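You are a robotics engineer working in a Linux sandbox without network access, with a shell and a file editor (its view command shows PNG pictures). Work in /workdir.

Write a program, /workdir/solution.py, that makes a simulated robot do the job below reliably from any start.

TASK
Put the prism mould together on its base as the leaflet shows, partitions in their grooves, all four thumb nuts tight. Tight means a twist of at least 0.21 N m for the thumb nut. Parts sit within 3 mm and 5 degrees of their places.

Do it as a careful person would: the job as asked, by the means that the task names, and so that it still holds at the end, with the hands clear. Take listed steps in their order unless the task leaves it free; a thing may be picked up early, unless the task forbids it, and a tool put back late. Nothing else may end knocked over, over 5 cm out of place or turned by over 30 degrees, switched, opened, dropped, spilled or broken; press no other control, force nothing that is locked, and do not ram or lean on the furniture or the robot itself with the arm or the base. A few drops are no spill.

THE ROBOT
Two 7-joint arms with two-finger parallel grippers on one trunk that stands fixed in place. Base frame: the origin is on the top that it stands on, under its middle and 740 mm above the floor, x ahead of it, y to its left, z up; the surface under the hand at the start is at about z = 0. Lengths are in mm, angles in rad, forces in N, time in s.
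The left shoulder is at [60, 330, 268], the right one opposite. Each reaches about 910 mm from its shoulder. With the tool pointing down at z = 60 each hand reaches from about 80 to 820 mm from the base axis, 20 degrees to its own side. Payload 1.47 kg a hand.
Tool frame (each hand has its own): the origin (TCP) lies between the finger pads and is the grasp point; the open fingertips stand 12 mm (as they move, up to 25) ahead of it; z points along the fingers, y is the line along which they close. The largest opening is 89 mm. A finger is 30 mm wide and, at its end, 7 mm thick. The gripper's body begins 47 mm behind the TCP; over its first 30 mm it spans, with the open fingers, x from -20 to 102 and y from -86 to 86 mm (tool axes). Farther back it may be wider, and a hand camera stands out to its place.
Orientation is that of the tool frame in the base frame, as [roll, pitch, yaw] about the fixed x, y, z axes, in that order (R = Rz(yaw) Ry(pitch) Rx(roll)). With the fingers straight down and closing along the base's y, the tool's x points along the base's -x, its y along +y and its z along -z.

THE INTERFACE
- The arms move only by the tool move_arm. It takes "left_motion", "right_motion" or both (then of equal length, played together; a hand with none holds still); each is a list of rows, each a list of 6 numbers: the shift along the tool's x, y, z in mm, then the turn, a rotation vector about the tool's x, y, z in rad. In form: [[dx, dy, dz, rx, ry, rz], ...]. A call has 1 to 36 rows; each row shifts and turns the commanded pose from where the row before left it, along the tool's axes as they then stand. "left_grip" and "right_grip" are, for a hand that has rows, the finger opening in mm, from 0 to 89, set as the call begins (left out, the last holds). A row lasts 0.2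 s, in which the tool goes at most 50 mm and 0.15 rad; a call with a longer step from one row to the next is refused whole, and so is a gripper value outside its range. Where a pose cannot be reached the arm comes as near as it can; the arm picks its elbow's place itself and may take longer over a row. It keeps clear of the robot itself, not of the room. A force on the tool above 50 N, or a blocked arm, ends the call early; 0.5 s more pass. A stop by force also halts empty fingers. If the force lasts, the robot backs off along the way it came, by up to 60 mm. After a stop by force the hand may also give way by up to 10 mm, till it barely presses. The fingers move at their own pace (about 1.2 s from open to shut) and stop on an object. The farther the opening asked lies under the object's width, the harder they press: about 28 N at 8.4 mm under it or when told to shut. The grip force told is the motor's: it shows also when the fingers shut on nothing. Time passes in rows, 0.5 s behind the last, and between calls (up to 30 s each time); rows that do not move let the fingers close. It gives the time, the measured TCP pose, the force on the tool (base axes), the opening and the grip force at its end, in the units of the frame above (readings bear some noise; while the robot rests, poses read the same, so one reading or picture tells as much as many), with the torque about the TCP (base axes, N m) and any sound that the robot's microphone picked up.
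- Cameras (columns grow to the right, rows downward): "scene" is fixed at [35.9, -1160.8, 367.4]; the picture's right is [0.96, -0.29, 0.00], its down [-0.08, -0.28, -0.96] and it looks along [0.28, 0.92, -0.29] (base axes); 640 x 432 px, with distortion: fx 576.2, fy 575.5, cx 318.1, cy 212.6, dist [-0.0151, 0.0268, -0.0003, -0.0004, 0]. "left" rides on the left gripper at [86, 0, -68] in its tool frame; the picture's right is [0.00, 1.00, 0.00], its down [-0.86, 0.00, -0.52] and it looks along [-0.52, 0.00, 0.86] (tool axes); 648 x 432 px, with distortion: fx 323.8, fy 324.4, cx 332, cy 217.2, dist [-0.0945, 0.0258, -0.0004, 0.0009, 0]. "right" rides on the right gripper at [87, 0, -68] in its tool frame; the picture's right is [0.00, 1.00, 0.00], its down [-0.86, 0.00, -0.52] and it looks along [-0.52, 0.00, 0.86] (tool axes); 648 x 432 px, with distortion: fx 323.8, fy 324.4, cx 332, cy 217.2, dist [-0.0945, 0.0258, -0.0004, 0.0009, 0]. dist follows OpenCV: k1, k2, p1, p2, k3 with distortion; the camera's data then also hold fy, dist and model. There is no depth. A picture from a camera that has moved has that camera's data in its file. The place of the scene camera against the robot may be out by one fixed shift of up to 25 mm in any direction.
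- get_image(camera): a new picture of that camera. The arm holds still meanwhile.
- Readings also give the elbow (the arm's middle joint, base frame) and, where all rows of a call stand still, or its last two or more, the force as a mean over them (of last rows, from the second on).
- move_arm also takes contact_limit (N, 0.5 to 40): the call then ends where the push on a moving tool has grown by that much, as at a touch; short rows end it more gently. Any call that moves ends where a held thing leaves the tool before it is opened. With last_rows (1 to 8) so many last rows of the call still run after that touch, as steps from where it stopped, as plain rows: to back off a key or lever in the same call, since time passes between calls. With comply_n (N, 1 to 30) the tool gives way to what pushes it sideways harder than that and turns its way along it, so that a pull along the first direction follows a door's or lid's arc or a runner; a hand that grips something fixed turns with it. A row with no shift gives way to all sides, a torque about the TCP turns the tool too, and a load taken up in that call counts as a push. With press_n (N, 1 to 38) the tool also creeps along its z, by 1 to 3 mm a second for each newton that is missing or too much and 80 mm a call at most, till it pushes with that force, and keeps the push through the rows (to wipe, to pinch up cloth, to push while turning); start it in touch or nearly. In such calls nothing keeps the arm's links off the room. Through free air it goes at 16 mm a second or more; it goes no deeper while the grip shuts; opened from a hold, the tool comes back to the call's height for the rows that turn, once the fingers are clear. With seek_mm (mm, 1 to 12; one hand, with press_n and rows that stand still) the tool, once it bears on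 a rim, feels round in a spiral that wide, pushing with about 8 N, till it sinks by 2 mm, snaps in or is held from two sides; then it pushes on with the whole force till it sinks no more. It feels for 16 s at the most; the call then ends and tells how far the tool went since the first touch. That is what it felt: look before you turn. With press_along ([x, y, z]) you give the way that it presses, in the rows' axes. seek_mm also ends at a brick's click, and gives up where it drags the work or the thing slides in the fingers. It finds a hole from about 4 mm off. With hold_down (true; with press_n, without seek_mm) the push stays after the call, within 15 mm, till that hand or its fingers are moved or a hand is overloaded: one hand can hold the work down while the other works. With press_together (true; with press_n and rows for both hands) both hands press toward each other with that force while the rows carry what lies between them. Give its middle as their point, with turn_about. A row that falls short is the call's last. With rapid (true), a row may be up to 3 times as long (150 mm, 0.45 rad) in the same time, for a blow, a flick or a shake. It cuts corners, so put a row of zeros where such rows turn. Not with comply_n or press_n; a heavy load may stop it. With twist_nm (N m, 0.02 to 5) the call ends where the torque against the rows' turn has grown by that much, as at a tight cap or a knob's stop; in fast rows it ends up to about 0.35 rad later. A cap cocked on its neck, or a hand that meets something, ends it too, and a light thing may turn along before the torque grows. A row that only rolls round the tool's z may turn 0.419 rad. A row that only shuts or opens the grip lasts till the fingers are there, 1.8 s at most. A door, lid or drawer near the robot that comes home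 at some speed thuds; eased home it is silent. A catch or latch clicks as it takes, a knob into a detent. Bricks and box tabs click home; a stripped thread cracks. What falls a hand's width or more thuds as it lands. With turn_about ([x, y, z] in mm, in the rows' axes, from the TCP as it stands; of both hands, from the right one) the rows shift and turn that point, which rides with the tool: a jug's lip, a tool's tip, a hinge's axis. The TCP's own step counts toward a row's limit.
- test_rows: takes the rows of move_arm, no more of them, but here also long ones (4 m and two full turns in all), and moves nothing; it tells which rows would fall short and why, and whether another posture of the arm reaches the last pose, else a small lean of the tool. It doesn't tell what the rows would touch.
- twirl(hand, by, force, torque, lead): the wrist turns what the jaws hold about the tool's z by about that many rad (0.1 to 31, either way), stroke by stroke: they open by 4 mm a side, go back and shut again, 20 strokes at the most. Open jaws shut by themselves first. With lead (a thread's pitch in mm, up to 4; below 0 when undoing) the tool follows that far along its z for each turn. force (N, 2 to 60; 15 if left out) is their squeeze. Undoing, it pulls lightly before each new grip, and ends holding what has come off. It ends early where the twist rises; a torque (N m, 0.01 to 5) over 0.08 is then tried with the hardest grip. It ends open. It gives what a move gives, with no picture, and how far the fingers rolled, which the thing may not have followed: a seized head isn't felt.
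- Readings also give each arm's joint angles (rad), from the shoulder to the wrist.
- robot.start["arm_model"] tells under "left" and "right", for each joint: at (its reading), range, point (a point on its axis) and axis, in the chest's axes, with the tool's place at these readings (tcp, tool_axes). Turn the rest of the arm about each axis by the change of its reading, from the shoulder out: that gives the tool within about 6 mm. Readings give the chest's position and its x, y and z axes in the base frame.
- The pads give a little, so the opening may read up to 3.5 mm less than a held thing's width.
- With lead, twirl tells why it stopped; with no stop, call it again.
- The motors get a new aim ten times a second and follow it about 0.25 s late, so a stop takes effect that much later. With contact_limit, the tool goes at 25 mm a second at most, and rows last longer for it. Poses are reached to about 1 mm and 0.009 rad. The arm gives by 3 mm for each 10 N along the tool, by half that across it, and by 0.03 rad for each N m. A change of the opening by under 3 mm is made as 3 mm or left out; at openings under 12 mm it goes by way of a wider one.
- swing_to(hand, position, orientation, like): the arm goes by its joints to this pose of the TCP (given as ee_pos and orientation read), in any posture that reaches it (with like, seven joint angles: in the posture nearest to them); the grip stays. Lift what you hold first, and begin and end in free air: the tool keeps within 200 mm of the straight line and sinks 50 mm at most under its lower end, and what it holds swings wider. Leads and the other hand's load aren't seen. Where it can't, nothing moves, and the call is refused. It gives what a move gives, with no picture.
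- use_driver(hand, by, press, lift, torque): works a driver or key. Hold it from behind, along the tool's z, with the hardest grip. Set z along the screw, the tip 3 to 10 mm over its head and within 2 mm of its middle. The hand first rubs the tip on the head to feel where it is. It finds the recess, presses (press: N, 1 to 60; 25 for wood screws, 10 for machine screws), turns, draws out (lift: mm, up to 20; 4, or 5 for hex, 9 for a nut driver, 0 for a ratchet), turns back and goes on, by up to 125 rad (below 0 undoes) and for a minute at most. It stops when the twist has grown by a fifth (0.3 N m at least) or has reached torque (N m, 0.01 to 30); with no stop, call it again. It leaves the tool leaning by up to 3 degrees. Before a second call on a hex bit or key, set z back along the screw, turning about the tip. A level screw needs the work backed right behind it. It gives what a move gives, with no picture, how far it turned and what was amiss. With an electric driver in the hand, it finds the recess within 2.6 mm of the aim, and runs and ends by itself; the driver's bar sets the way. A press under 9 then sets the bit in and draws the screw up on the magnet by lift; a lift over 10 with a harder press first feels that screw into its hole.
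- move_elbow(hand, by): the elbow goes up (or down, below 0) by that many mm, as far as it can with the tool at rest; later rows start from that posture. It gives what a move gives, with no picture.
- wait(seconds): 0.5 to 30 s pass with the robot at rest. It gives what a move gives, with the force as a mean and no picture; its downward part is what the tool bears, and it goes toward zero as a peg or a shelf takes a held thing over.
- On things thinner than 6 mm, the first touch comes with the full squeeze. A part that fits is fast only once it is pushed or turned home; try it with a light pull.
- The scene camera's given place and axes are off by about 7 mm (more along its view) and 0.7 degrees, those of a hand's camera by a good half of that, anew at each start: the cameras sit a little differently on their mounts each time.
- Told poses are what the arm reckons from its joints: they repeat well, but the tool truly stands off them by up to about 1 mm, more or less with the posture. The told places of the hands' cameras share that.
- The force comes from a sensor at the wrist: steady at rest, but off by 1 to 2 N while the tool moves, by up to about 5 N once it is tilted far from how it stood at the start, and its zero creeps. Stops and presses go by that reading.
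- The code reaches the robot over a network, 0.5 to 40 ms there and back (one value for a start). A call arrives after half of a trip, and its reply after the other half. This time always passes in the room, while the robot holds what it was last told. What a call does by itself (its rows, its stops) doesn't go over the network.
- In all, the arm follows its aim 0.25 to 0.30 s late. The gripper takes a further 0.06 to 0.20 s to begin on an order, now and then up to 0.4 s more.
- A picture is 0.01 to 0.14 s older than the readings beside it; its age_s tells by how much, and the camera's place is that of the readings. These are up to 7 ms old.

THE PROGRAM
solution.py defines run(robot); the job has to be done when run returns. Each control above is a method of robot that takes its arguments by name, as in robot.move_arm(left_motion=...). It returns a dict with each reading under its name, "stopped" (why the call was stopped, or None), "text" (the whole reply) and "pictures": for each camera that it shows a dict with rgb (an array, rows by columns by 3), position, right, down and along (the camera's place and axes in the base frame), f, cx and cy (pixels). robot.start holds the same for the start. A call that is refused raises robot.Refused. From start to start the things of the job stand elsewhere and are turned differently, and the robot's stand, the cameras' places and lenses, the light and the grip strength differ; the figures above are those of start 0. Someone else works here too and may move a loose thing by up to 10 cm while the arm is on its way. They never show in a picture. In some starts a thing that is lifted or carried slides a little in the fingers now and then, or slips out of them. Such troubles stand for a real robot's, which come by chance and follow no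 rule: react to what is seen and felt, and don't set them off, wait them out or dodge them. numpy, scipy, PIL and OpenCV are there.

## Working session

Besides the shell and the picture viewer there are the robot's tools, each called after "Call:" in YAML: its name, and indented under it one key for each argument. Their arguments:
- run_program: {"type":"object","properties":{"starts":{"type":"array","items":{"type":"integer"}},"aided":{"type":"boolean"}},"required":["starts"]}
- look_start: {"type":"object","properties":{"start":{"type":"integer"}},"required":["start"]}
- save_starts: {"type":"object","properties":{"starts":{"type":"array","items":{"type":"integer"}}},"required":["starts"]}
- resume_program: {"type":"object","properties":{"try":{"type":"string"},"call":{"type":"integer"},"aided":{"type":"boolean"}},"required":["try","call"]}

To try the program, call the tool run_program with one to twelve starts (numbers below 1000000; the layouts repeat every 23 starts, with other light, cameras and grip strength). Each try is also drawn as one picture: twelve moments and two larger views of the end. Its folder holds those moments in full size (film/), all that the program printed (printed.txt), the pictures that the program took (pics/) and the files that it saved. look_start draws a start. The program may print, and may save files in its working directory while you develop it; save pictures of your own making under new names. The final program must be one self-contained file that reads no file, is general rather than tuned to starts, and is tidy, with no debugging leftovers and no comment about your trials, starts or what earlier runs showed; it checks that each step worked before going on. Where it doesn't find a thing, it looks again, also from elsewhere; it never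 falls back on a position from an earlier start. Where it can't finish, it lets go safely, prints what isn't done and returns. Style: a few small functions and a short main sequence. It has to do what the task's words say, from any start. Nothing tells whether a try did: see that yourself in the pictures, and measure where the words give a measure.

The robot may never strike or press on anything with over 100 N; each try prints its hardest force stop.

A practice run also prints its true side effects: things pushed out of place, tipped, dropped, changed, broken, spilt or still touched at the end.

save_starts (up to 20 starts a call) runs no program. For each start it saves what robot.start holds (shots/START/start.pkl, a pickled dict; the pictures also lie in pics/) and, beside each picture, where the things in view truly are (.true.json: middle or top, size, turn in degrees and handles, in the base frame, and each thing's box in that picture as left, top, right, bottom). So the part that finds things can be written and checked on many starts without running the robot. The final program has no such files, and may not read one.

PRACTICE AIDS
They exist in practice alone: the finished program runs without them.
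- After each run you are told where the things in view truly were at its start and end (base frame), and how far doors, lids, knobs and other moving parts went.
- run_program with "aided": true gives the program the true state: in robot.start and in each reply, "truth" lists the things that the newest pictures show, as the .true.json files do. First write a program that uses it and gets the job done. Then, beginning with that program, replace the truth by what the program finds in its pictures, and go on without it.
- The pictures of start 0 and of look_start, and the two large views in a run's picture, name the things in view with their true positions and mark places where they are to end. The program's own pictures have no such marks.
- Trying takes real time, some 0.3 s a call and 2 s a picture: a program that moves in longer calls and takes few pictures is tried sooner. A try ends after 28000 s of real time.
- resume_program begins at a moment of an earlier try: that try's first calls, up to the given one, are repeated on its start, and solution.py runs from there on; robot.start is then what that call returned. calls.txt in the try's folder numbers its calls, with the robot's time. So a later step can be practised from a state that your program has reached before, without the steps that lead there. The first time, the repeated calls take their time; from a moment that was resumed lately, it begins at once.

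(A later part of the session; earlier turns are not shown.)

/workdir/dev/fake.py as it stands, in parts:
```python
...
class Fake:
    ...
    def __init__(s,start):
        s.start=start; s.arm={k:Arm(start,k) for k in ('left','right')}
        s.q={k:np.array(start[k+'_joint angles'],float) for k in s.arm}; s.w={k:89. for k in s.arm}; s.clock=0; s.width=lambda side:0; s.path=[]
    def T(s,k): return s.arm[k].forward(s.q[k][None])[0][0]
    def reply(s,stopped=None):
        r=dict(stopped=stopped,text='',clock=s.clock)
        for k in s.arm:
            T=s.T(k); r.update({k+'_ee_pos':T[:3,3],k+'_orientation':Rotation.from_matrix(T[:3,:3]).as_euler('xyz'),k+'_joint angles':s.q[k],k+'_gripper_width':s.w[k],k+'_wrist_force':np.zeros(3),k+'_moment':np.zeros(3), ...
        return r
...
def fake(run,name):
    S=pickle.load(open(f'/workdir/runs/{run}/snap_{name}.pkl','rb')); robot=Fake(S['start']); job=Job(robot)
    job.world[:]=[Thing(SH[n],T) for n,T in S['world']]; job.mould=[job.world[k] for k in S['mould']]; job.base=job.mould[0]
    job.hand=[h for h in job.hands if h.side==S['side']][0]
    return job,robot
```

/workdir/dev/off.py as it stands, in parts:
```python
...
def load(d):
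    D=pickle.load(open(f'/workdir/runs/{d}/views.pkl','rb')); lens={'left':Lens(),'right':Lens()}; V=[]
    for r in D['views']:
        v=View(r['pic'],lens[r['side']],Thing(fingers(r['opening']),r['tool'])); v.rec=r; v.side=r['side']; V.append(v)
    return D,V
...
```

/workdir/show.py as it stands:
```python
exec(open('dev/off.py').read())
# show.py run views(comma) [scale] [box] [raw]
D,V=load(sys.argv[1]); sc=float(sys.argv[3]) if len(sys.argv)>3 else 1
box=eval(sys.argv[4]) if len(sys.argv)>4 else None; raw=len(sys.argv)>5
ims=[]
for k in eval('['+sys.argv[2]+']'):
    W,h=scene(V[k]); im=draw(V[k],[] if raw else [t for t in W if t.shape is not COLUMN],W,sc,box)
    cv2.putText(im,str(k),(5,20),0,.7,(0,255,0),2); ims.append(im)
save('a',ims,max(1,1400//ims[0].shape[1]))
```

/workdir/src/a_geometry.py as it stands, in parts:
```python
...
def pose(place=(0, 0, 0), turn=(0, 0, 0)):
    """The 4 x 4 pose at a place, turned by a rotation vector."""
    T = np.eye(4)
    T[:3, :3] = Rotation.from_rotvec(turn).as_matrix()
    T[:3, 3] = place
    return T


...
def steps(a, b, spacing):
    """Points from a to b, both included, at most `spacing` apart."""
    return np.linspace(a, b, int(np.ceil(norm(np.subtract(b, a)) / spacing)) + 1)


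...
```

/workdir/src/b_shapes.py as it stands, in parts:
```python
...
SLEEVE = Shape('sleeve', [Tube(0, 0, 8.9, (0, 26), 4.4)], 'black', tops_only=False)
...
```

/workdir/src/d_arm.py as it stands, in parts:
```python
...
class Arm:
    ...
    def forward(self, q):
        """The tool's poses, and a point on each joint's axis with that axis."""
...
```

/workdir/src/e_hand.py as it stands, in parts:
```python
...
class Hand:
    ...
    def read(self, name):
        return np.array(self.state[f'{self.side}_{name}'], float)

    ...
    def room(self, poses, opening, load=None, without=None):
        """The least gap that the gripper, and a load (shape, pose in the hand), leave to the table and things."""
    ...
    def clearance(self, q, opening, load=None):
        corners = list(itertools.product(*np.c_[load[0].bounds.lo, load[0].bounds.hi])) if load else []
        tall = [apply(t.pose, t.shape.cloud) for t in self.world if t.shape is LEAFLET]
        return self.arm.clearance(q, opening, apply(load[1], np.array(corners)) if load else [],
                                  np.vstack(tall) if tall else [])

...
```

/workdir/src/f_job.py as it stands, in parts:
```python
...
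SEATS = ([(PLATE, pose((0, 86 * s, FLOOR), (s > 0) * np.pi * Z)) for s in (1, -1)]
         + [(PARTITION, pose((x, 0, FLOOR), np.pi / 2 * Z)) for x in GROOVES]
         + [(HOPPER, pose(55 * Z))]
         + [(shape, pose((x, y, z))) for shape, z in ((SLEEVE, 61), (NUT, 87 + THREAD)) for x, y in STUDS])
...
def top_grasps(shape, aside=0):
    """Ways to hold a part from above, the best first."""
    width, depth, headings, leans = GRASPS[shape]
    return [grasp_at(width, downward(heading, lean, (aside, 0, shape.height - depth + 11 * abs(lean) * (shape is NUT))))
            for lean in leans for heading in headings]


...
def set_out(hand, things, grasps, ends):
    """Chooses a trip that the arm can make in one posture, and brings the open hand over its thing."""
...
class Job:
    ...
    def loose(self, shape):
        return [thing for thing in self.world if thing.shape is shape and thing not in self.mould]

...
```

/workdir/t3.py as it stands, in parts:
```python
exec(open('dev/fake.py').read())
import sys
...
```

View /workdir/v/a.png

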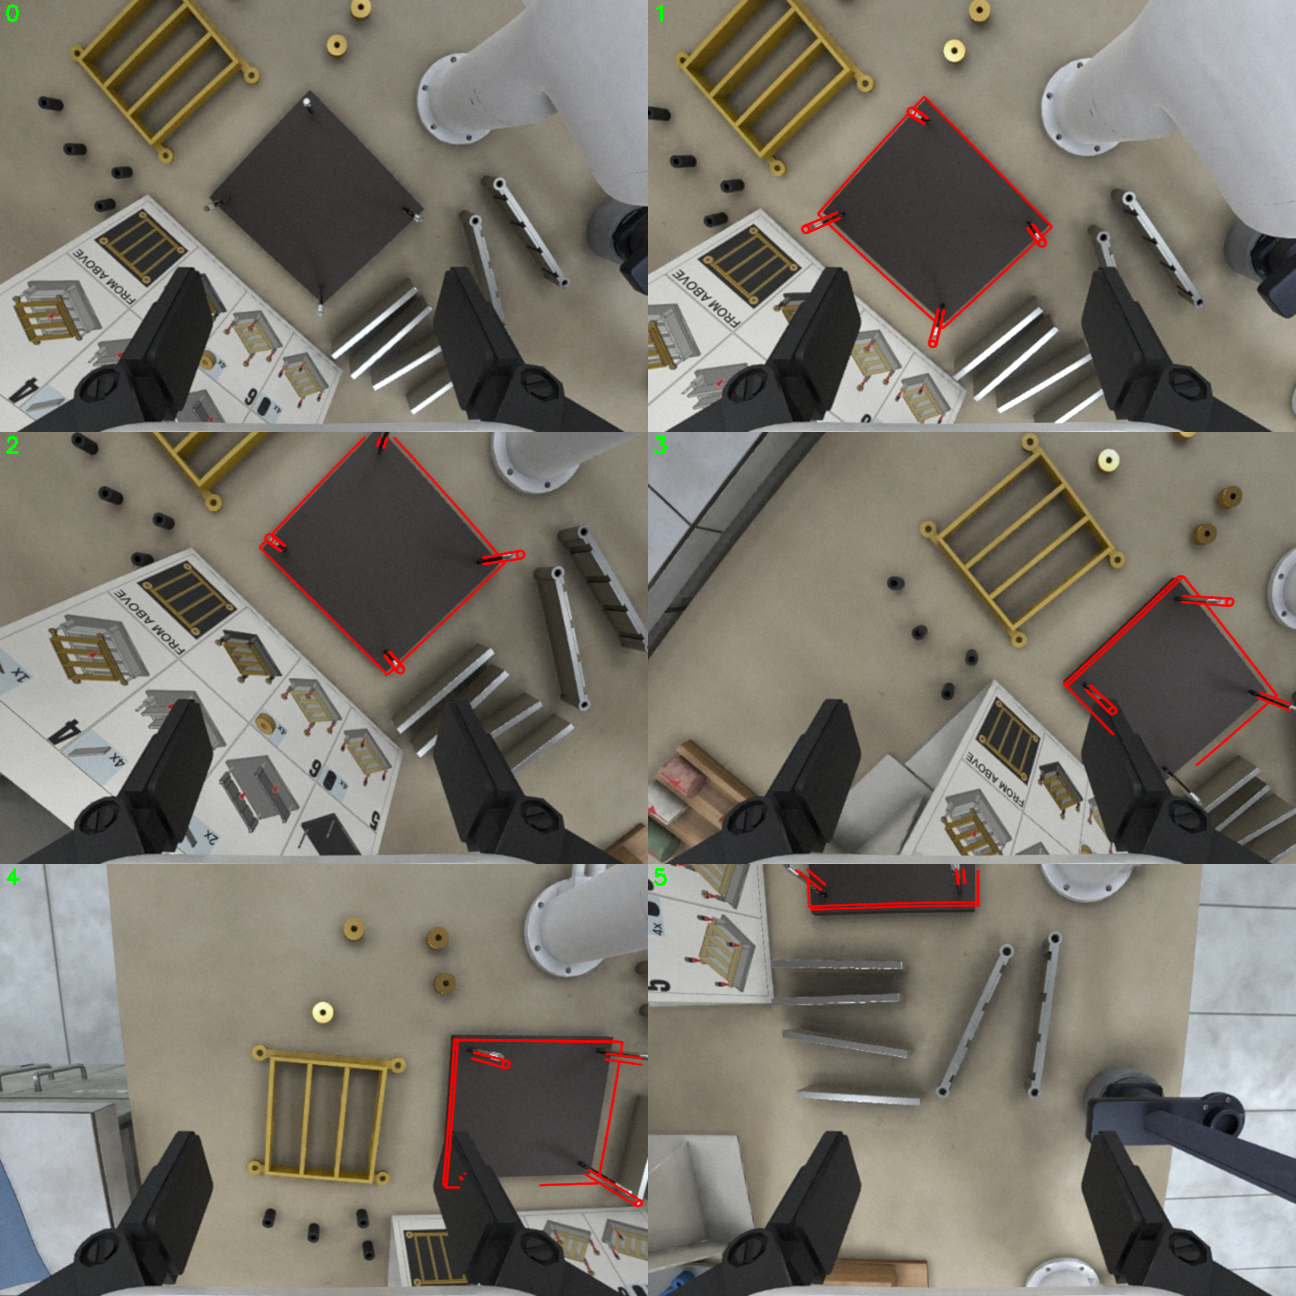

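```bash
cd /workdir && cat > t11.py <<'E'
exec(open('dev/fake.py').read())
job,robot=fake('024_start1','7'); h=job.hand
D,V=load('024_start1'); 
import re
S=pickle.load(open('runs/024_start1/snap_7.pkl','rb'))
print(V[39].rec['tool'])
q0=np.array([1.8,-0.82,-1.57,1.78,0.99,0.12,-0.83]); robot.q['right']=q0; h.state.update(robot.reply())
def sd(q):
    a=h.read('joint angles'); print('swing',a,q)
    for x in steps(a,q,0.06): 
        T=h.arm.forward(x[None])[0]; print(T[0,:3,3].round(),T[0,:3,2],'%.0f %.0f'%(h.room(T,32),h.clearance(x[None],32)[0]))
    raise SystemExit
h.swing_directly=sd
robot.width=lambda s:18
set_out(h,job.loose(SLEEVE),top_grasps(SLEEVE),[job.base.pose@SEATS[7][1]])
E
python3 t11.py | head -60; grep -n "twirl\| nut \|tight" runs/024_start7/log.txt runs/024_start9/log.txt runs/024_start4/log.txt| grep -v "trip\|stock" | cut -c1-220
```

```text
[[  -0.25   -0.72    0.65  632.5 ]
 [  -0.93    0.37    0.05 -582.  ]
 [  -0.27   -0.59   -0.76  265.4 ]
 [   0.      0.      0.      1.  ]]
swing [ 1.8  -0.82 -1.57  1.78  0.99  0.12 -0.83] [ 2.05 -0.94 -1.96  1.17  2.29 -1.52 -1.12]
[ 751. -398.  424.] [ 0.87  0.48 -0.11] 60 123
[ 755. -416.  421.] [ 0.9   0.43 -0.12] 60 120
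[ 758. -433.  417.] [ 0.92  0.38 -0.12] 60 117
[ 760. -451.  412.] [ 0.93  0.33 -0.13] 60 115
[ 762. -468.  407.] [ 0.95  0.28 -0.15] 60 112
[ 762. -484.  401.] [ 0.96  0.23 -0.16] 60 109
[ 761. -501.  394.] [ 0.97  0.18 -0.18] 60 106
[ 760. -516.  387.] [ 0.97  0.14 -0.2 ] 60 103
[ 757. -531.  379.] [ 0.97  0.09 -0.23] 60 100
[ 754. -546.  371.] [ 0.97  0.04 -0.25] 60 97
[ 750. -559.  363.] [ 0.96  0.   -0.28] 57 94
[ 745. -572.  354.] [ 0.95 -0.04 -0.31] 50 92
[ 739. -584.  345.] [ 0.94 -0.08 -0.34] 44 90
[ 733. -596.  336.] [ 0.92 -0.11 -0.37] 36 88
[ 726. -606.  327.] [ 0.9  -0.15 -0.4 ] 29 87
[ 718. -615.  317.] [ 0.88 -0.18 -0.44] 24 86
[ 710. -624.  308.] [ 0.86 -0.2  -0.47] 23 86
[ 701. -631.  299.] [ 0.83 -0.23 -0.51] 25 86
[ 692. -638.  290.] [ 0.8  -0.25 -0.55] 30 86
[ 682. -643.  281.] [ 0.77 -0.27 -0.58] 34 87
[ 672. -648.  272.] [ 0.74 -0.28 -0.62] 38 88
[ 661. -652.  264.] [ 0.7  -0.29 -0.65] 41 90
[ 651. -654.  256.] [ 0.66 -0.3  -0.69] 45 91
[ 640. -656.  249.] [ 0.62 -0.3  -0.72] 48 93
[ 629. -657.  242.] [ 0.59 -0.3  -0.75] 51 95
[ 618. -657.  235.] [ 0.54 -0.3  -0.78] 54 98
[ 607. -657.  229.] [ 0.5  -0.29 -0.81] 57 100
[ 595. -655.  224.] [ 0.46 -0.28 -0.84] 59 103
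[ 584. -653.  219.] [ 0.42 -0.27 -0.87] 60 105
[ 573. -650.  215.] [ 0.38 -0.25 -0.89] 60 108
[ 562. -647.  212.] [ 0.33 -0.23 -0.91] 60 111
[ 551. -643.  209.] [ 0.29 -0.21 -0.93] 60 114
[ 540. -639.  207.] [ 0.25 -0.18 -0.95] 60 117
[ 530. -634.  206.] [ 0.2  -0.16 -0.97] 60 120
[ 520. -629.  205.] [ 0.16 -0.13 -0.98] 60 123
[ 510. -623.  205.] [ 0.12 -0.1  -0.99] 60 127
[ 500. -618.  206.] [ 0.08 -0.07 -0.99] 60 130
[ 490. -612.  208.] [ 0.04 -0.03 -1.  ] 60 133
[ 481. -606.  210.] [ 0. -0. -1.] 60 137
runs/024_start7/log.txt:193:[v59 c319] nut 0.78 D[-0.93 -0.07  0.43] r[ 0.  -0.   1.1] [ 1.87 -1.04 -0.83  2.72  2.42 -1.34 -2.11]
runs/024_start7/log.txt:194:[v59 c322] twirl None 18.33 7 [ 0.55  0.2  -5.26] [ 0.98 -0.38 -0.51  2.72  2.89 -0.76 -0.35] [0.3 0.7 0.2] 151.65
runs/024_start7/log.txt:195:[v59 c324] twirl None 15.71 6 [ 0.05  0.2  -8.26] [ 0.93 -0.37 -0.46  2.73  2.9  -0.74 -0.35] [ 0.5  1.  -0.1] 280.37
runs/024_start7/log.txt:196:[v59 c326] twirl None 9.44 7 [  0.55   1.9  -10.86] [ 0.82 -0.33 -0.37  2.72  2.96 -0.73  0.  ] [-0.1  1.   0.2] 416.86
runs/024_start7/log.txt:197:[v59 c328] twirl the twist at the wrist rose to the torque asked for 6.88 6 [  0.55   1.1  -12.96] [ 1.94 -1.09 -1.05  2.88  2.18 -1.22 -2.5 ] [0.4 0.8 0.4] 545.60
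runs/024_start7/log.txt:198:[v60 c330] tight 0.77 D[ 0.1  -0.03 -0.15] r[-0.   0.1  0. ]
runs/024_start7/log.txt:217:[v65 c362] nut 0.69 D[ 0.17 -0.46  0.03] r[0.1 0.2 1.2] [ 0.76 -0.78 -0.95  2.56  2.48 -1.19 -0.25]
runs/024_start7/log.txt:218:[v65 c365] twirl None 19.37 7 [-1.44 -0.21 -4.69] [-0.37 -0.19 -0.27  2.59  3.05 -0.73  2.59] [0.5 0.9 0. ] 778.81
runs/024_start7/log.txt:219:[v65 c367] twirl None 15.71 6 [-0.34 -0.41 -9.09] [-0.4  -0.17 -0.24  2.58  3.07 -0.72  2.57] [0.5 1.  0.5] 906.03
runs/024_start7/log.txt:220:[v65 c369] twirl the twist at the wrist rose to the torque asked for 2.32 3 [-0.64 -0.11 -9.89] [-0.18 -0.18 -0.44  2.59  3.01 -0.72  1.33] [0.4 0.8 0.3] 964.16
runs/024_start7/log.txt:221:[v66 c371] tight 0.66 D[-0.42  0.63  0.94] r[-0.2 -0.3  0. ]
runs/024_start7/log.txt:239:[v71 c401] nut 0.70 D[-0.92 -0.6   0.14] r[ 0.   0.1 -0. ] [ 1.66 -0.73 -1.57  2.02  2.36 -1.24 -0.12]
runs/024_start7/log.txt:240:[v71 c404] twirl None 19.20 7 [-0.29 -0.53 -4.16] [ 1.96 -0.46 -2.12  2.04  2.65 -0.92  3.08] [0.2 0.7 0.4] 179.47
runs/024_start7/log.txt:241:[v71 c406] twirl None 15.71 6 [ 0.11 -0.43 -7.66] [ 1.98 -0.46 -2.15  2.04  2.66 -0.91  3.08] [0.2 0.7 0.7] 307.10
runs/024_start7/log.txt:242:[v71 c408] twirl the twist at the wrist rose to the torque asked for 2.32 3 [-0.09 -0.13 -9.26] [ 1.79 -0.64 -1.85  2.09  2.4  -1.    2.28] [0.5 0.5 0.7] 367.75
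runs/024_start7/log.txt:243:[v72 c410] tight 0.73 D[-0.11  0.41  1.29] r[-0.4 -0.2  0. ]
runs/024_start7/log.txt:260:[v77 c439] nut 0.81 D[-0.87  0.78  0.14] r[ 0.1 -0.   0.6] [ 2.13 -0.79 -1.45  2.12  2.31 -1.27  0.52]
runs/024_start7/log.txt:261:[v77 c442] twirl None 18.50 7 [-0.63 -0.55 -3.9 ] [ 2.38 -0.41 -2.    2.14  2.66 -0.88  2.94] [0.3 0.8 0.6] 576.14
runs/024_start7/log.txt:262:[v77 c444] twirl None 15.71 6 [-0.63 -0.15 -5.8 ] [ 2.37 -0.39 -1.99  2.16  2.66 -0.85  2.96] [0.2 0.7 0.4] 745.94
runs/024_start7/log.txt:263:[v77 c446] twirl the twist at the wrist rose to the torque asked for 3.61 5 [-0.63 -0.45 -8.1 ] [ 2.2  -1.04 -1.5   2.26  2.03 -1.3   0.08] [0.3 0.6 0.3] 883.61
runs/024_start7/log.txt:264:[v78 c448] tight 0.78 D[-0.28 -0.08  0.26] r[ 0.1 -0.1 -0. ]
runs/024_start9/log.txt:198:[v59 c329] nut 0.85 D[-0.69 -0.43 -0.41] r[ 0.3 -0.3  2.3] [ 2.07 -0.92 -0.9   2.63  2.43 -1.27 -2.  ]
runs/024_start9/log.txt:199:[v59 c332] twirl the arm has no room for the strokes 9.49 9 [-0.38 -0.22 -2.04] [ 0.82 -0.24 -0.21  2.63  3.07 -0.75  3.05] [-0.3  0.1  0.1] 168.27
runs/024_start4/log.txt:201:[v59 c326] nut 0.78 D[-0.27 -0.49 -0.61] r[-0.1 -0.1  0.8] [ 1.88 -1.06 -0.84  2.71  2.42 -1.37 -2.11]
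runs/024_start4/log.txt:202:[v59 c329] twirl None 18.33 7 [ 0.79  0.41 -3.34] [ 0.99 -0.37 -0.53  2.71  2.9  -0.78 -0.36] [ 1.1 -0.4 -0.2] 322.98
runs/024_start4/log.txt:203:[v59 c331] twirl None 15.71 6 [ 0.99  0.61 -5.74] [ 0.95 -0.35 -0.5   2.71  2.92 -0.76 -0.38] [ 1.2 -0.6 -0.4] 500.18
runs/024_start4/log.txt:204:[v59 c333] twirl the twist at the wrist rose to the torque asked for 3.61 4 [ 0.19  0.61 -6.54] [ 1.88 -0.96 -1.03  2.82  2.28 -1.14 -2.83] [ 1.1 -0.5 -0.3] 597.97
runs/024_start4/log.txt:205:[v60 c335] tight 0.83 D[-0.14  0.22 -0.82] r[-0.2 -0.1 -0. ]
runs/024_start4/log.txt:222:[v65 c363] nut 0.74 D[-0.55  0.37  0.3 ] r[-0.1 -0.1  0.4] [ 0.74 -0.75 -0.94  2.55  2.5  -1.18 -0.3 ]
runs/024_start4/log.txt:223:[v65 c366] twirl None 19.37 7 [-0.11 -0.54 -4.75] [-0.37 -0.19 -0.27  2.58  3.06 -0.73  2.58] [ 1.2 -0.6  0.1] 786.62
runs/024_start4/log.txt:224:[v65 c368] twirl None 12.62 6 [ 0.39 -0.84 -7.75] [-0.33 -0.16 -0.33  2.57  3.07 -0.73  3.06] [ 0.6 -0.7 -0.4] 954.07
runs/024_start4/log.txt:225:[v65 c370] twirl None 9.09 7 [  0.29  -0.84 -10.25] [-0.39 -0.16 -0.27  2.58  3.07 -0.72  3.05] [ 0.8 -0.7 -0.3] 111.74
runs/024_start4/log.txt:226:[v65 c372] twirl the arm has no room for the strokes 0.04 5 [ -2.11   0.46 -10.15] [-0.31 -0.18 -0.35  2.59  3.06 -0.72  3.06] [ 3.1  1.7 -0.5] 193.26
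```

```bash
cd /workdir && n=$(grep -n TROUBLE runs/024_start10/log.txt | head -1 | cut -d: -f1); sed -n "$((n-26)),$((n+12))p" runs/024_start10/log.txt | grep -v swing| cut -c1-200; echo; n=$(grep -n TROUBLE runs/024_start2/log.txt | head -1 | cut -d: -f1); sed -n "$((n-20)),$((n+90))p" runs/024_start2/log.txt | grep -v swing | cut -c1-180 | head -60
```

```text
[v10 c37] stock [('lea', 474, -362), ('hop', 330, -680), ('end', 241, -65), ('end', 90, -177), ('par', 361, -212), ('par', 366, -142), ('par', 367, -93), ('par', 387, -43), ('sle', 400, -530), ('sle',
[v10 c37] stock [('lea', 474, -362), ('hop', 330, -680), ('end', 241, -65), ('end', 90, -177), ('par', 361, -212), ('par', 366, -142), ('par', 367, -93), ('par', 387, -43), ('sle', 400, -530), ('sle',
#### snapshot 0 call 37 clock 46.0
[v10 c40] trip end plate [241. -65.   1.] [ 223. -370.   15.] lean -0.39 cost 22.46
[v11 c42] hover 0.94 D[-0.33  0.11 -0.31] r[-0.   0.3 -0.2]
[v11 c45] gripped 12.00 28.3 [ 1.7  1.  -0.9] D[-0.03  0.43 -0.37] r[ 1.6 -1.  -0.2]
[v12 c46] held 0.94 D[0.06 0.8  0.06] r[ 1.6 -1.2  0.2] 0.74 12.00
[v13 c49] held 0.59 D[ 0.29 -0.06  0.18] r[ 0.  -0.3 -0.1] 0.67 12.00
[v13 c49] mould 0.84 D[-0.02 -0.2  -0.52] r[0.  0.  1.9]
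[v13 c50] aimed D[ 0.35 -0.07  0.13] r[-0.5 -3.2 -2.3] [-0.2 -0.5 -7.2] [ 0.04 -0.13  0.01]
[v13 c51] level 2.50 False D[-0.27 -0.07  0.3 ] r[-2.3 -5.3 -0.4] 0.30 [ 0.4  0.2 -6.9] [ 0.04 -0.13  0.06]
[v13 c52] level 5.50 False D[-0.51 -0.17  0.09] r[-2.5 -3.3 -2.3] -0.10 [-0.2 -1.  -7.3] [ 0.07 -0.13  0.  ]
[v13 c53] felt [-0.03  0.03 41.48] [-0.2 -0.9 -7.2] [ 0.07 -0.09 -0.02]
[v13 c55] felt [ 0.07 -1.07  7.38] [-0.1 -1.7 -5.4] [ 0.24 -0.17 -0.11]
[v13 c57] felt [ 0.27 -0.57  7.28] [-1.3 -1.1  0.2] [ 0.06 -0.14 -0.04]
[v14 c59] TROUBLE the end plate doesn't go into its place [ 223. -380.   60.] 115.90 
[v20 c85] stock [('lea', 474, -362), ('hop', 330, -680), ('end', 90, -177), ('par', 360, -213), ('par', 366, -142), ('par', 366, -93), ('par', 386, -43), ('sle', 399, -531), ('sle', 471, -652), ('sle'
[v20 c85] stock [('lea', 474, -362), ('hop', 330, -680), ('end', 90, -177), ('par', 360, -213), ('par', 366, -142), ('par', 366, -93), ('par', 386, -43), ('sle', 399, -531), ('sle', 471, -652), ('sle'
[v20 c88] trip end plate [241. -62.  -1.] [ 224. -370.   15.] lean -0.39 cost 22.95
[v21 c90] hover 0.92 D[-0.33 -0.15  0.47] r[ 0.  -0.5  0.6]

[v25 c122] level 5.50 False D[ 0.08 -0.37 -0.21] r[ 2.6 -4.3  2.6] 0.30 [ 0.2 -0.4 -3.8] [0.08 0.11 0.04]
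[v25 c123] felt [ 0.18 -0.37 -0.02] [ 0.1 -0.2 -1.6] [ 0.1   0.35 -0.01]
[v26 c127] mould 0.93 D[ 0.27 -0.29  0.14] r[ 0.1  0.  -0.8]
[v26 c127] placed 0.96 D[-0.65 -0.11  0.04] r[ 0.  -0.2 -0.7]
#### snapshot 4 call 128 clock 199.5
[v26 c131] trip partition [391. -25.  -1.] [ 310. -295.   14.] lean -0.30 cost 16.11
[v27 c133] hover 0.94 D[-0.16  0.94 -0.04] r[-0.  -0.  -1.8]
[v27 c136] gripped 9.90 25.9 [ 0.9 -0.9  1.9] D[-1.14 -0.53  0.14] r[-0.1 -7.1  5.7]
[v28 c137] held 0.61 D[ 0.07 -0.01  0.07] r[-0.2 -7.2  6.2] -0.04 9.90
[v29 c140] held 0.50 D[-1.42  0.05  0.07] r[-0.  -0.2  0.4] 0.01 9.90
[v29 c140] mould 0.88 D[-0.11  0.27 -0.16] r[ 0.1  0.  -0.2]
[v29 c143] aimed D[0.02 0.34 0.85] r[-0.1 -4.3  0.4] [-0.4  0.6 -2.7] [ 0.17  0.15 -0.07]
[v29 c144] level 2.50 False D[-0.12  0.34  2.5 ] r[ -0.1 -14.3   0.4] 5.30 [-4.   1.   2.6] [ 0.13 -0.18 -0.04]
[v29 c146] level 2.50 False D[ 0.58 -0.15  0.41] r[ 1.3 -9.3  2.3] 3.20 [-3.9  0.3  0.5] [ 0.12 -0.09 -0.02]
[v29 c148] level 2.50 False D[ 0.45  0.15 -0.17] r[-1.6  3.7  5.2] -2.80 [-1.9 -1.5 -5.5] [ 0.1   0.37 -0.03]
[v29 c149] level 5.50 False D[0.32 0.04 1.58] r[ 0.4 -0.3  5.2] -0.40 [-3.1 -1.3 -3.1] [ 0.09  0.23 -0.09]
[v29 c150] felt [0.72 0.34 4.91] [-0.9 -0.8 -2.4] [0.09 0.06 0.01]
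[v29 c152] felt [0.52 0.14 4.71] [ 1.2 -1.3 -2.7] [ 0.03  0.3  -0.13]
[v29 c154] felt [0.52 0.14 4.81] [ 0.9 -1.1 -3.7] [ 0.12  0.2  -0.16]
[v30 c156] TROUBLE the partition doesn't go into its place [ 305. -295.   59.] 247.90 
[v36 c183] stock [('lea', 471, -264), ('hop', 334, -591), ('par', 397, 56), ('par', 391, -26), ('sle', 483, -506), ('sle', 521, -518), ('sle', 504, -675), ('sle', 531, -587), ('thu
[v36 c183] stock [('lea', 471, -264), ('hop', 334, -591), ('par', 397, 56), ('par', 391, -26), ('sle', 483, -506), ('sle', 521, -518), ('sle', 504, -675), ('sle', 531, -587), ('thu
[v36 c186] trip partition [391. -26.   1.] [ 310. -295.   14.] lean -0.30 cost 16.66
[v37 c188] hover 0.91 D[-0.15 -0.71 -0.1 ] r[-0.  -0.1 -3.2]
[v37 c191] gripped 9.90 26.4 [ 0.7 -0.6  1.8] D[ 0.16 -0.1   0.28] r[ 1.2 -0.4  2.5]
[v38 c192] held 0.73 D[ 0.49 -0.14  0.04] r[ 1.2 -0.4  2.5] -0.20 9.90
[v39 c195] held 0.54 D[-0.8   0.04  0.06] r[ 0.  -0.2 -0.1] -0.15 9.90
[v39 c195] mould 0.71 D[ 0.1 -0.4 -0.2] r[0.2 0.1 0.6]
[v39 c200] aimed D[ 0.07  0.24 -0.38] r[ 2.8 -0.3 -2.6] [ 0.8 -0.5 -4.3] [0.07 0.19 0.01]
[v39 c201] level 2.50 False D[-0.16 -0.07  1.96] r[  2.5 -11.3  -1.6] 5.70 [-3.7  0.4  1.4] [ 0.07 -0.21  0.07]
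[v39 c203] level 2.50 False D[0.3  0.94 0.21] r[ 3.1  0.7 -3.5] 0.20 [-0.1 -1.1 -4.1] [0.08 0.22 0.05]
[v39 c204] level 5.50 False D[0.33 0.54 0.12] r[ 3.1 -0.3 -3.5] 0.50 [-0.4 -0.3 -3.8] [0.04 0.17 0.01]
[v39 c205] felt [0.15 0.24 2.41] [-0.2 -0.3 -4.1] [0.06 0.15 0.03]
[v40 c209] mould 0.78 D[ 0.05 -0.34  0.4 ] r[ 0.2 -0.1  0.1]
[v40 c209] placed 0.99 D[-0.89 -0.11  0.07] r[ 0.  -0.2  1.5]
#### snapshot 5 call 210 clock 317.2
[v40 c213] trip partition [397.  56.  -1.] [ 310. -245.   14.] lean -0.30 cost 17.73
[v41 c215] hover 0.97 D[-0.88 -0.11 -0.09] r[0. 0. 1.]
[v41 c218] gripped 9.90 25.8 [ 1.  -1.3  1.6] D[0.43 0.43 0.08] r[-4.3  0.5 -1.1]
[v42 c219] held 0.55 D[-0.45  0.23  0.08] r[-4.3  0.3 -1.3] 0.40 9.90
[v43 c221] TROUBLE the partition slipped out of the fingers [ 351. -171.  155.] 330.50 
[v49 c246] stock [('lea', 471, -264), ('hop', 334, -591), ('sle', 483, -506), ('sle', 521, -518), ('sle', 504, -675), ('sle', 531, -587), ('thu', 184, -628), ('thu', 164, -450), ('
[v49 c246] stock [('lea', 471, -264), ('hop', 334, -591), ('sle', 483, -506), ('sle', 521, -518), ('sle', 504, -675), ('sle', 531, -587), ('thu', 184, -628), ('thu', 164, -450), ('
[v49 c249] trip partition [ 376. -156.    4.] [380. -60. 150.] lean 0.00 cost 10.57
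[v50 c251] hover 0.88 D[2.74 0.79 0.52] r[-0.4 -2.2  0.9]
[v51 c254] TROUBLE the fingers met something on the way to the partition [ 361. -134.   32.] 379.30 
[v57 c278] stock [('lea', 471, -264), ('hop', 334, -591), ('sle', 483, -506), ('sle', 521, -518), ('sle', 504, -675), ('sle', 531, -587), ('thu', 184, -628), ('thu', 164, -450), ('
[v57 c278] stock [('lea', 471, -264), ('hop', 334, -591), ('sle', 483, -506), ('sle', 521, -518), ('sle', 504, -675), ('sle', 531, -587), ('thu', 184, -628), ('thu', 164, -450), ('
[v57 c281] trip partition [ 357. -103.    4.] [380. -60. 150.] lean 0.00 cost 10.35
[v58 c283] hover 0.82 D[1.84 0.55 0.01] r[-0.3 -3.   0.6]
[v58 c286] gripped 40.00 25.7 [ 0.2 -1.6  4.9] D[ 0.22 -0.25  0.79] r[-0.7  0.5  0.1]
[v59 c287] held 0.70 D[ 0.7  -0.31  0.36] r[-0.7  0.7 -0.2] -20.29 40.00
[v60 c290] TROUBLE no partition can be reached [360. -60. 178.] 434.40 
[v66 c317] stock [('lea', 471, -264), ('hop', 334, -591), ('sle', 483, -506), ('sle', 521, -518), ('sle', 504, -675), ('sle', 531, -587), ('thu', 184, -628), ('thu', 164, -450), ('
[v66 c317] stock [('lea', 471, -264), ('hop', 334, -591), ('sle', 483, -506), ('sle', 521, -518), ('sle', 504, -675), ('sle', 531, -587), ('thu', 184, -628), ('thu', 164, -450), ('
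[v66 c320] trip partition [ 356. -103.    4.] [380. -60. 150.] lean 0.00 cost 10.35
[v67 c322] hover 0.83 D[1.11 0.36 0.2 ] r[-0.2 -3.2  0.3]
[v67 c325] gripped 40.00 25.9 [-0.5 -1.9  4.1] D[ 0.59 -0.36  0.71] r[ 2.2  1.6 -3. ]
[v68 c326] held 0.75 D[-0.51 -0.23  0.35] r[ 2.2  2.2 -2.9] -20.22 40.00
[v69 c329] TROUBLE no partition can be reached [360. -60. 178.] 492.50 
```

```bash
cd /workdir && python3 show.py 024_start2 28,29,30,38,39,40 && cp v/a.png v/b.png && python3 show.py 024_start10 12,13,14,11
```

```text
(no output)
```

View /workdir/v/b.png

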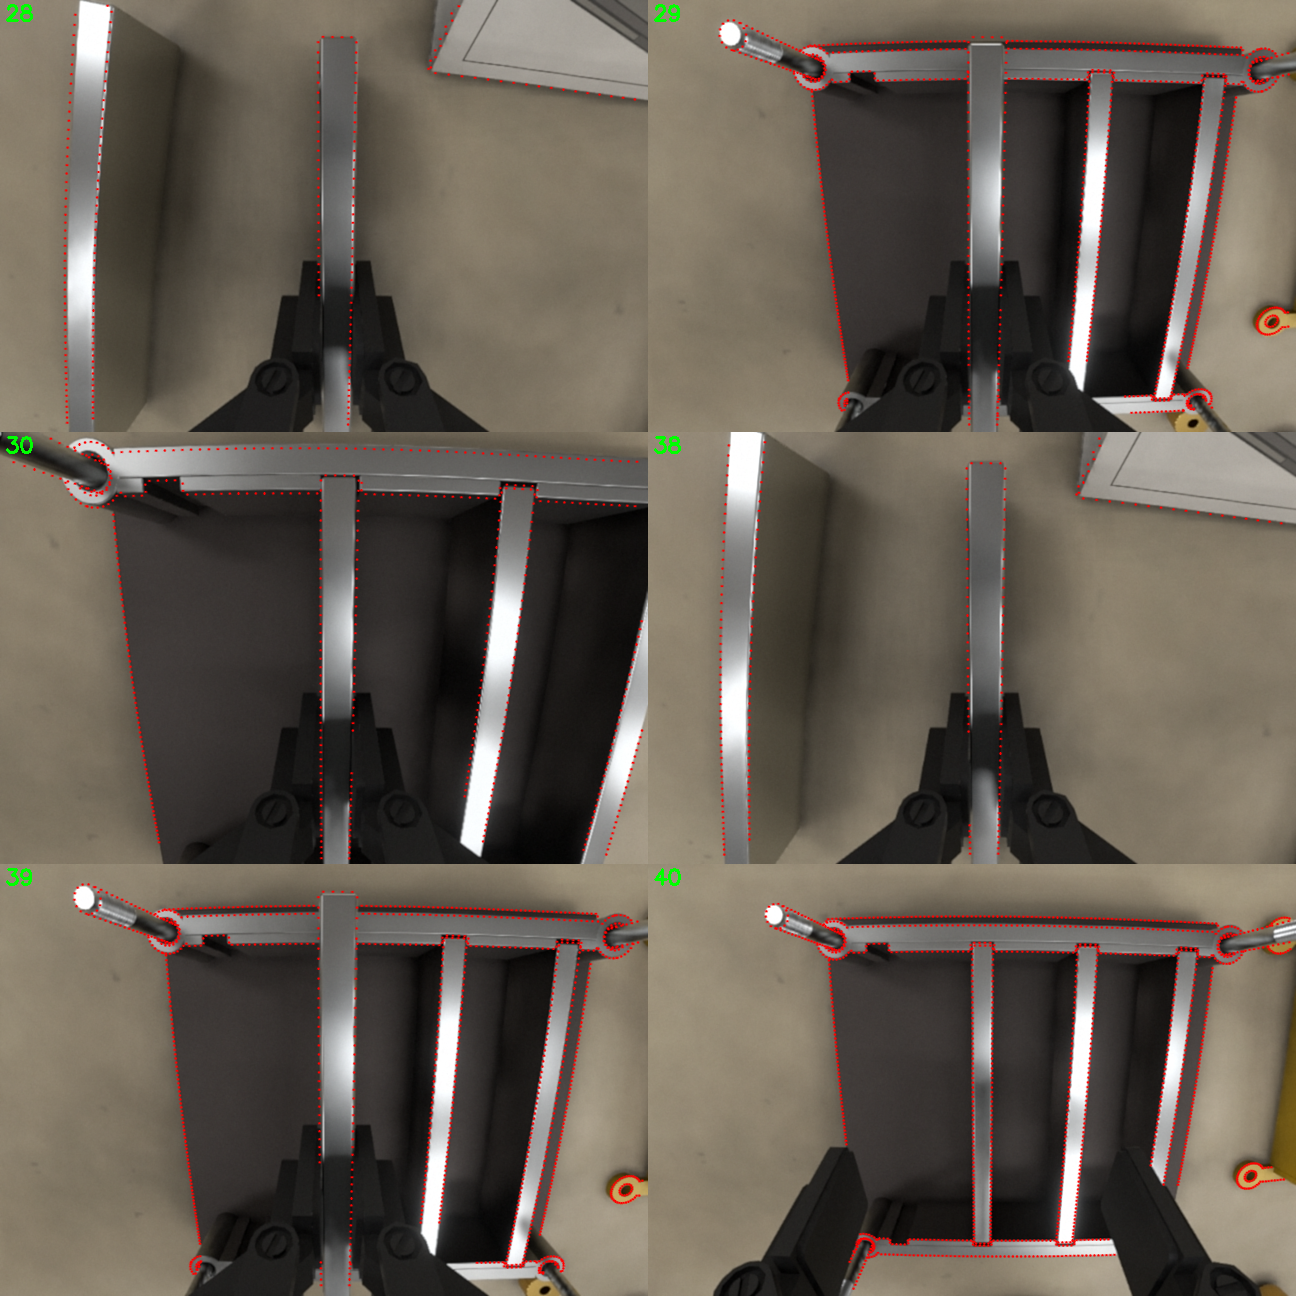

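View /workdir/v/a.png

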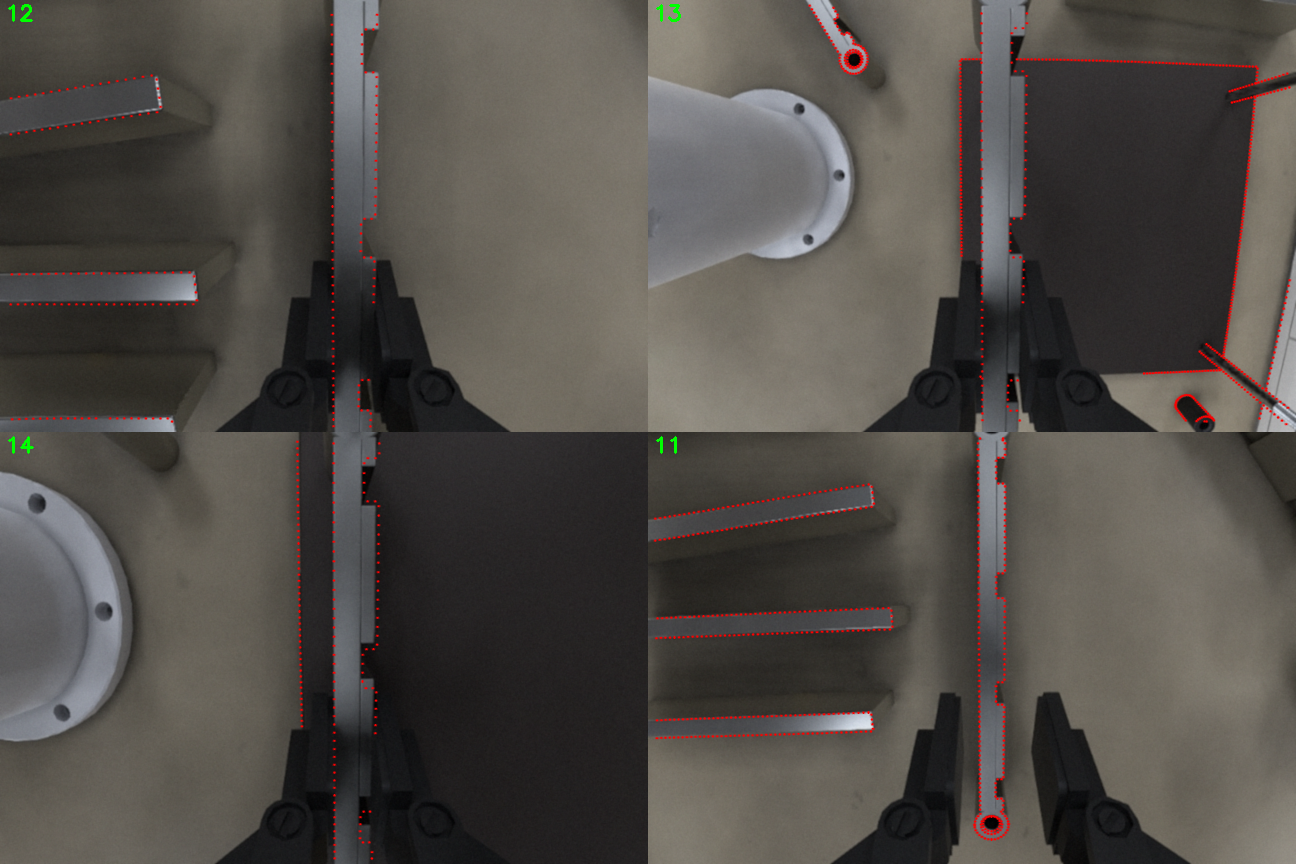

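```bash
cd /workdir && grep -v "swing\|stock" runs/024_start12/log.txt | cut -c1-180 | head -40; grep -v "swing\|stock" runs/024_start17/log.txt | grep -B8 -m1 TROUBLE | cut -c1-180; python3 show.py 024_start12 13,21,22,23,30,31,32,39 0.7
```

```text
#### snapshot 0 call 37 clock 43.9
[v10 c40] trip end plate [190. -73.  -1.] [ 224. -370.   14.] lean -0.39 cost 21.89
[v11 c42] hover 0.96 D[-0.32  0.37  0.03] r[ 0.  -0.4 -0.5]
[v11 c45] gripped 12.10 27.6 [ 0.9 -0.4 -0.1] D[ 0.52  0.08 -0.77] r[ 0.6 -0.4 -0.1]
[v12 c46] held 0.92 D[0.12 0.72 0.11] r[ 0.6 -0.4  0.7] 0.69 12.10
[v13 c48] TROUBLE the end plate slipped out of the fingers [214. -86. 155.] 87.00 
[v19 c74] trip end plate [243. -80.   9.] [300. -60. 150.] lean 0.00 cost 12.29
[v20 c76] hover 0.92 D[ 0.62 -0.22 -0.47] r[-0.2 -1.2  0.2]
[v20 c79] gripped 40.00 27.2 [-0.4  0.2 -0.2] D[0.74 0.22 0.48] r[-0.4 -3.3  1.4]
[v21 c80] held 0.82 D[-0.02  0.48  0.02] r[-0.4 -4.   1.4] 20.46 40.00
[v22 c83] TROUBLE no end plate can be reached [320. -58. 178.] 143.80 
[v28 c112] trip end plate [243. -78.   9.] [300. -60. 150.] lean 0.00 cost 12.07
[v29 c114] hover 0.92 D[ 0.44 -0.39 -0.42] r[-0.1 -2.   0.4]
[v29 c117] gripped 40.00 27.4 [-0.4 -0.5  0.4] D[ 0.04  0.49 -0.59] r[ 0.   0.9 -0.5]
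[v30 c118] held 0.83 D[-0.35  0.74 -0.24] r[0.  0.1 0. ] 20.74 40.00
[v31 c120] TROUBLE the end plate slipped out of the fingers [232. -56. 138.] 194.80 
[v37 c146] trip end plate [236. -77.   8.] [300. -60. 150.] lean 0.00 cost 12.23
[v38 c148] hover 0.91 D[ 0.56  0.06 -0.63] r[-0.3 -0.9  0.7]
[v38 c151] gripped 40.00 27.6 [-0.5 -0.8  1.2] D[0.33 0.32 0.48] r[-0.8 -2.9  3. ]
[v39 c152] held 0.87 D[-0.16  0.83 -0.21] r[-0.8 -3.7  2.9] 20.79 40.00
[v40 c154] TROUBLE the end plate slipped out of the fingers [219. -53. 122.] 243.90 
[v46 c180] trip end plate [236. -80.   9.] [300. -60. 150.] lean 0.00 cost 12.24
[v47 c182] hover 0.91 D[ 0.38 -0.09 -0.66] r[-0.1 -0.7  1.3]
[v47 c185] gripped 40.00 28.3 [-0.9 -1.8  1.2] D[-0.17  0.32 -0.11] r[-6.4  2.6  1.1]
[v48 c186] held 0.80 D[-0.49  0.5  -0.12] r[-6.4  1.9  1.2] 20.59 40.00
[v49 c189] TROUBLE no end plate can be reached [320. -60. 177.] 300.00 
[v55 c218] trip end plate [236. -80.   9.] [300. -60. 150.] lean 0.00 cost 12.03
[v56 c220] hover 0.90 D[ 0.29 -0.61 -0.81] r[-0.2  0.1  0.8]
[v56 c223] gripped 40.00 27.4 [-0.7 -1.4  1.1] D[-0.17 -0.01  0.39] r[ 0.7 -1.9  0.9]
[v57 c224] held 0.81 D[-0.32  0.38 -0.09] r[ 0.7 -3.5  1.1] 20.35 40.00
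[v58 c227] TROUBLE no end plate can be reached [320. -59. 177.] 351.70 
[v45 c243] felt [0.15 0.27 0.08] [0.3 0.8 0.8] [-0.04 -0.01 -0.01]
[v46 c247] mould 0.81 D[ 0.15  0.11 -0.1 ] r[0.1 0.  0.2]
[v46 c247] placed 0.96 D[-0.84 -0.18 -0.06] r[-0.1 -0.1  0. ]
#### snapshot 9 call 248 clock 353.4
[v46 c252] trip sleeve [ 525. -702.   -1.] [ 396. -465.   60.] lean 0.00 cost 18.09
[v47 c254] hover 0.96 D[ 0.74  0.42 -0.08] r[-0.  -0.3  0.5]
[v47 c257] gripped 16.70 24.5 [-0.3 -0.2  0.1] D[-0.16  0.07  0.13] r[ 0.6 -1.7 -1.6]
[v48 c258] held 0.56 D[-0.93  0.23 -0.08] r[ 0.6 -1.7 -1.7] 0.21 16.70
[v49 c260] TROUBLE the sleeve slipped out of the fingers [ 479. -584.  153.] 369.60 
```

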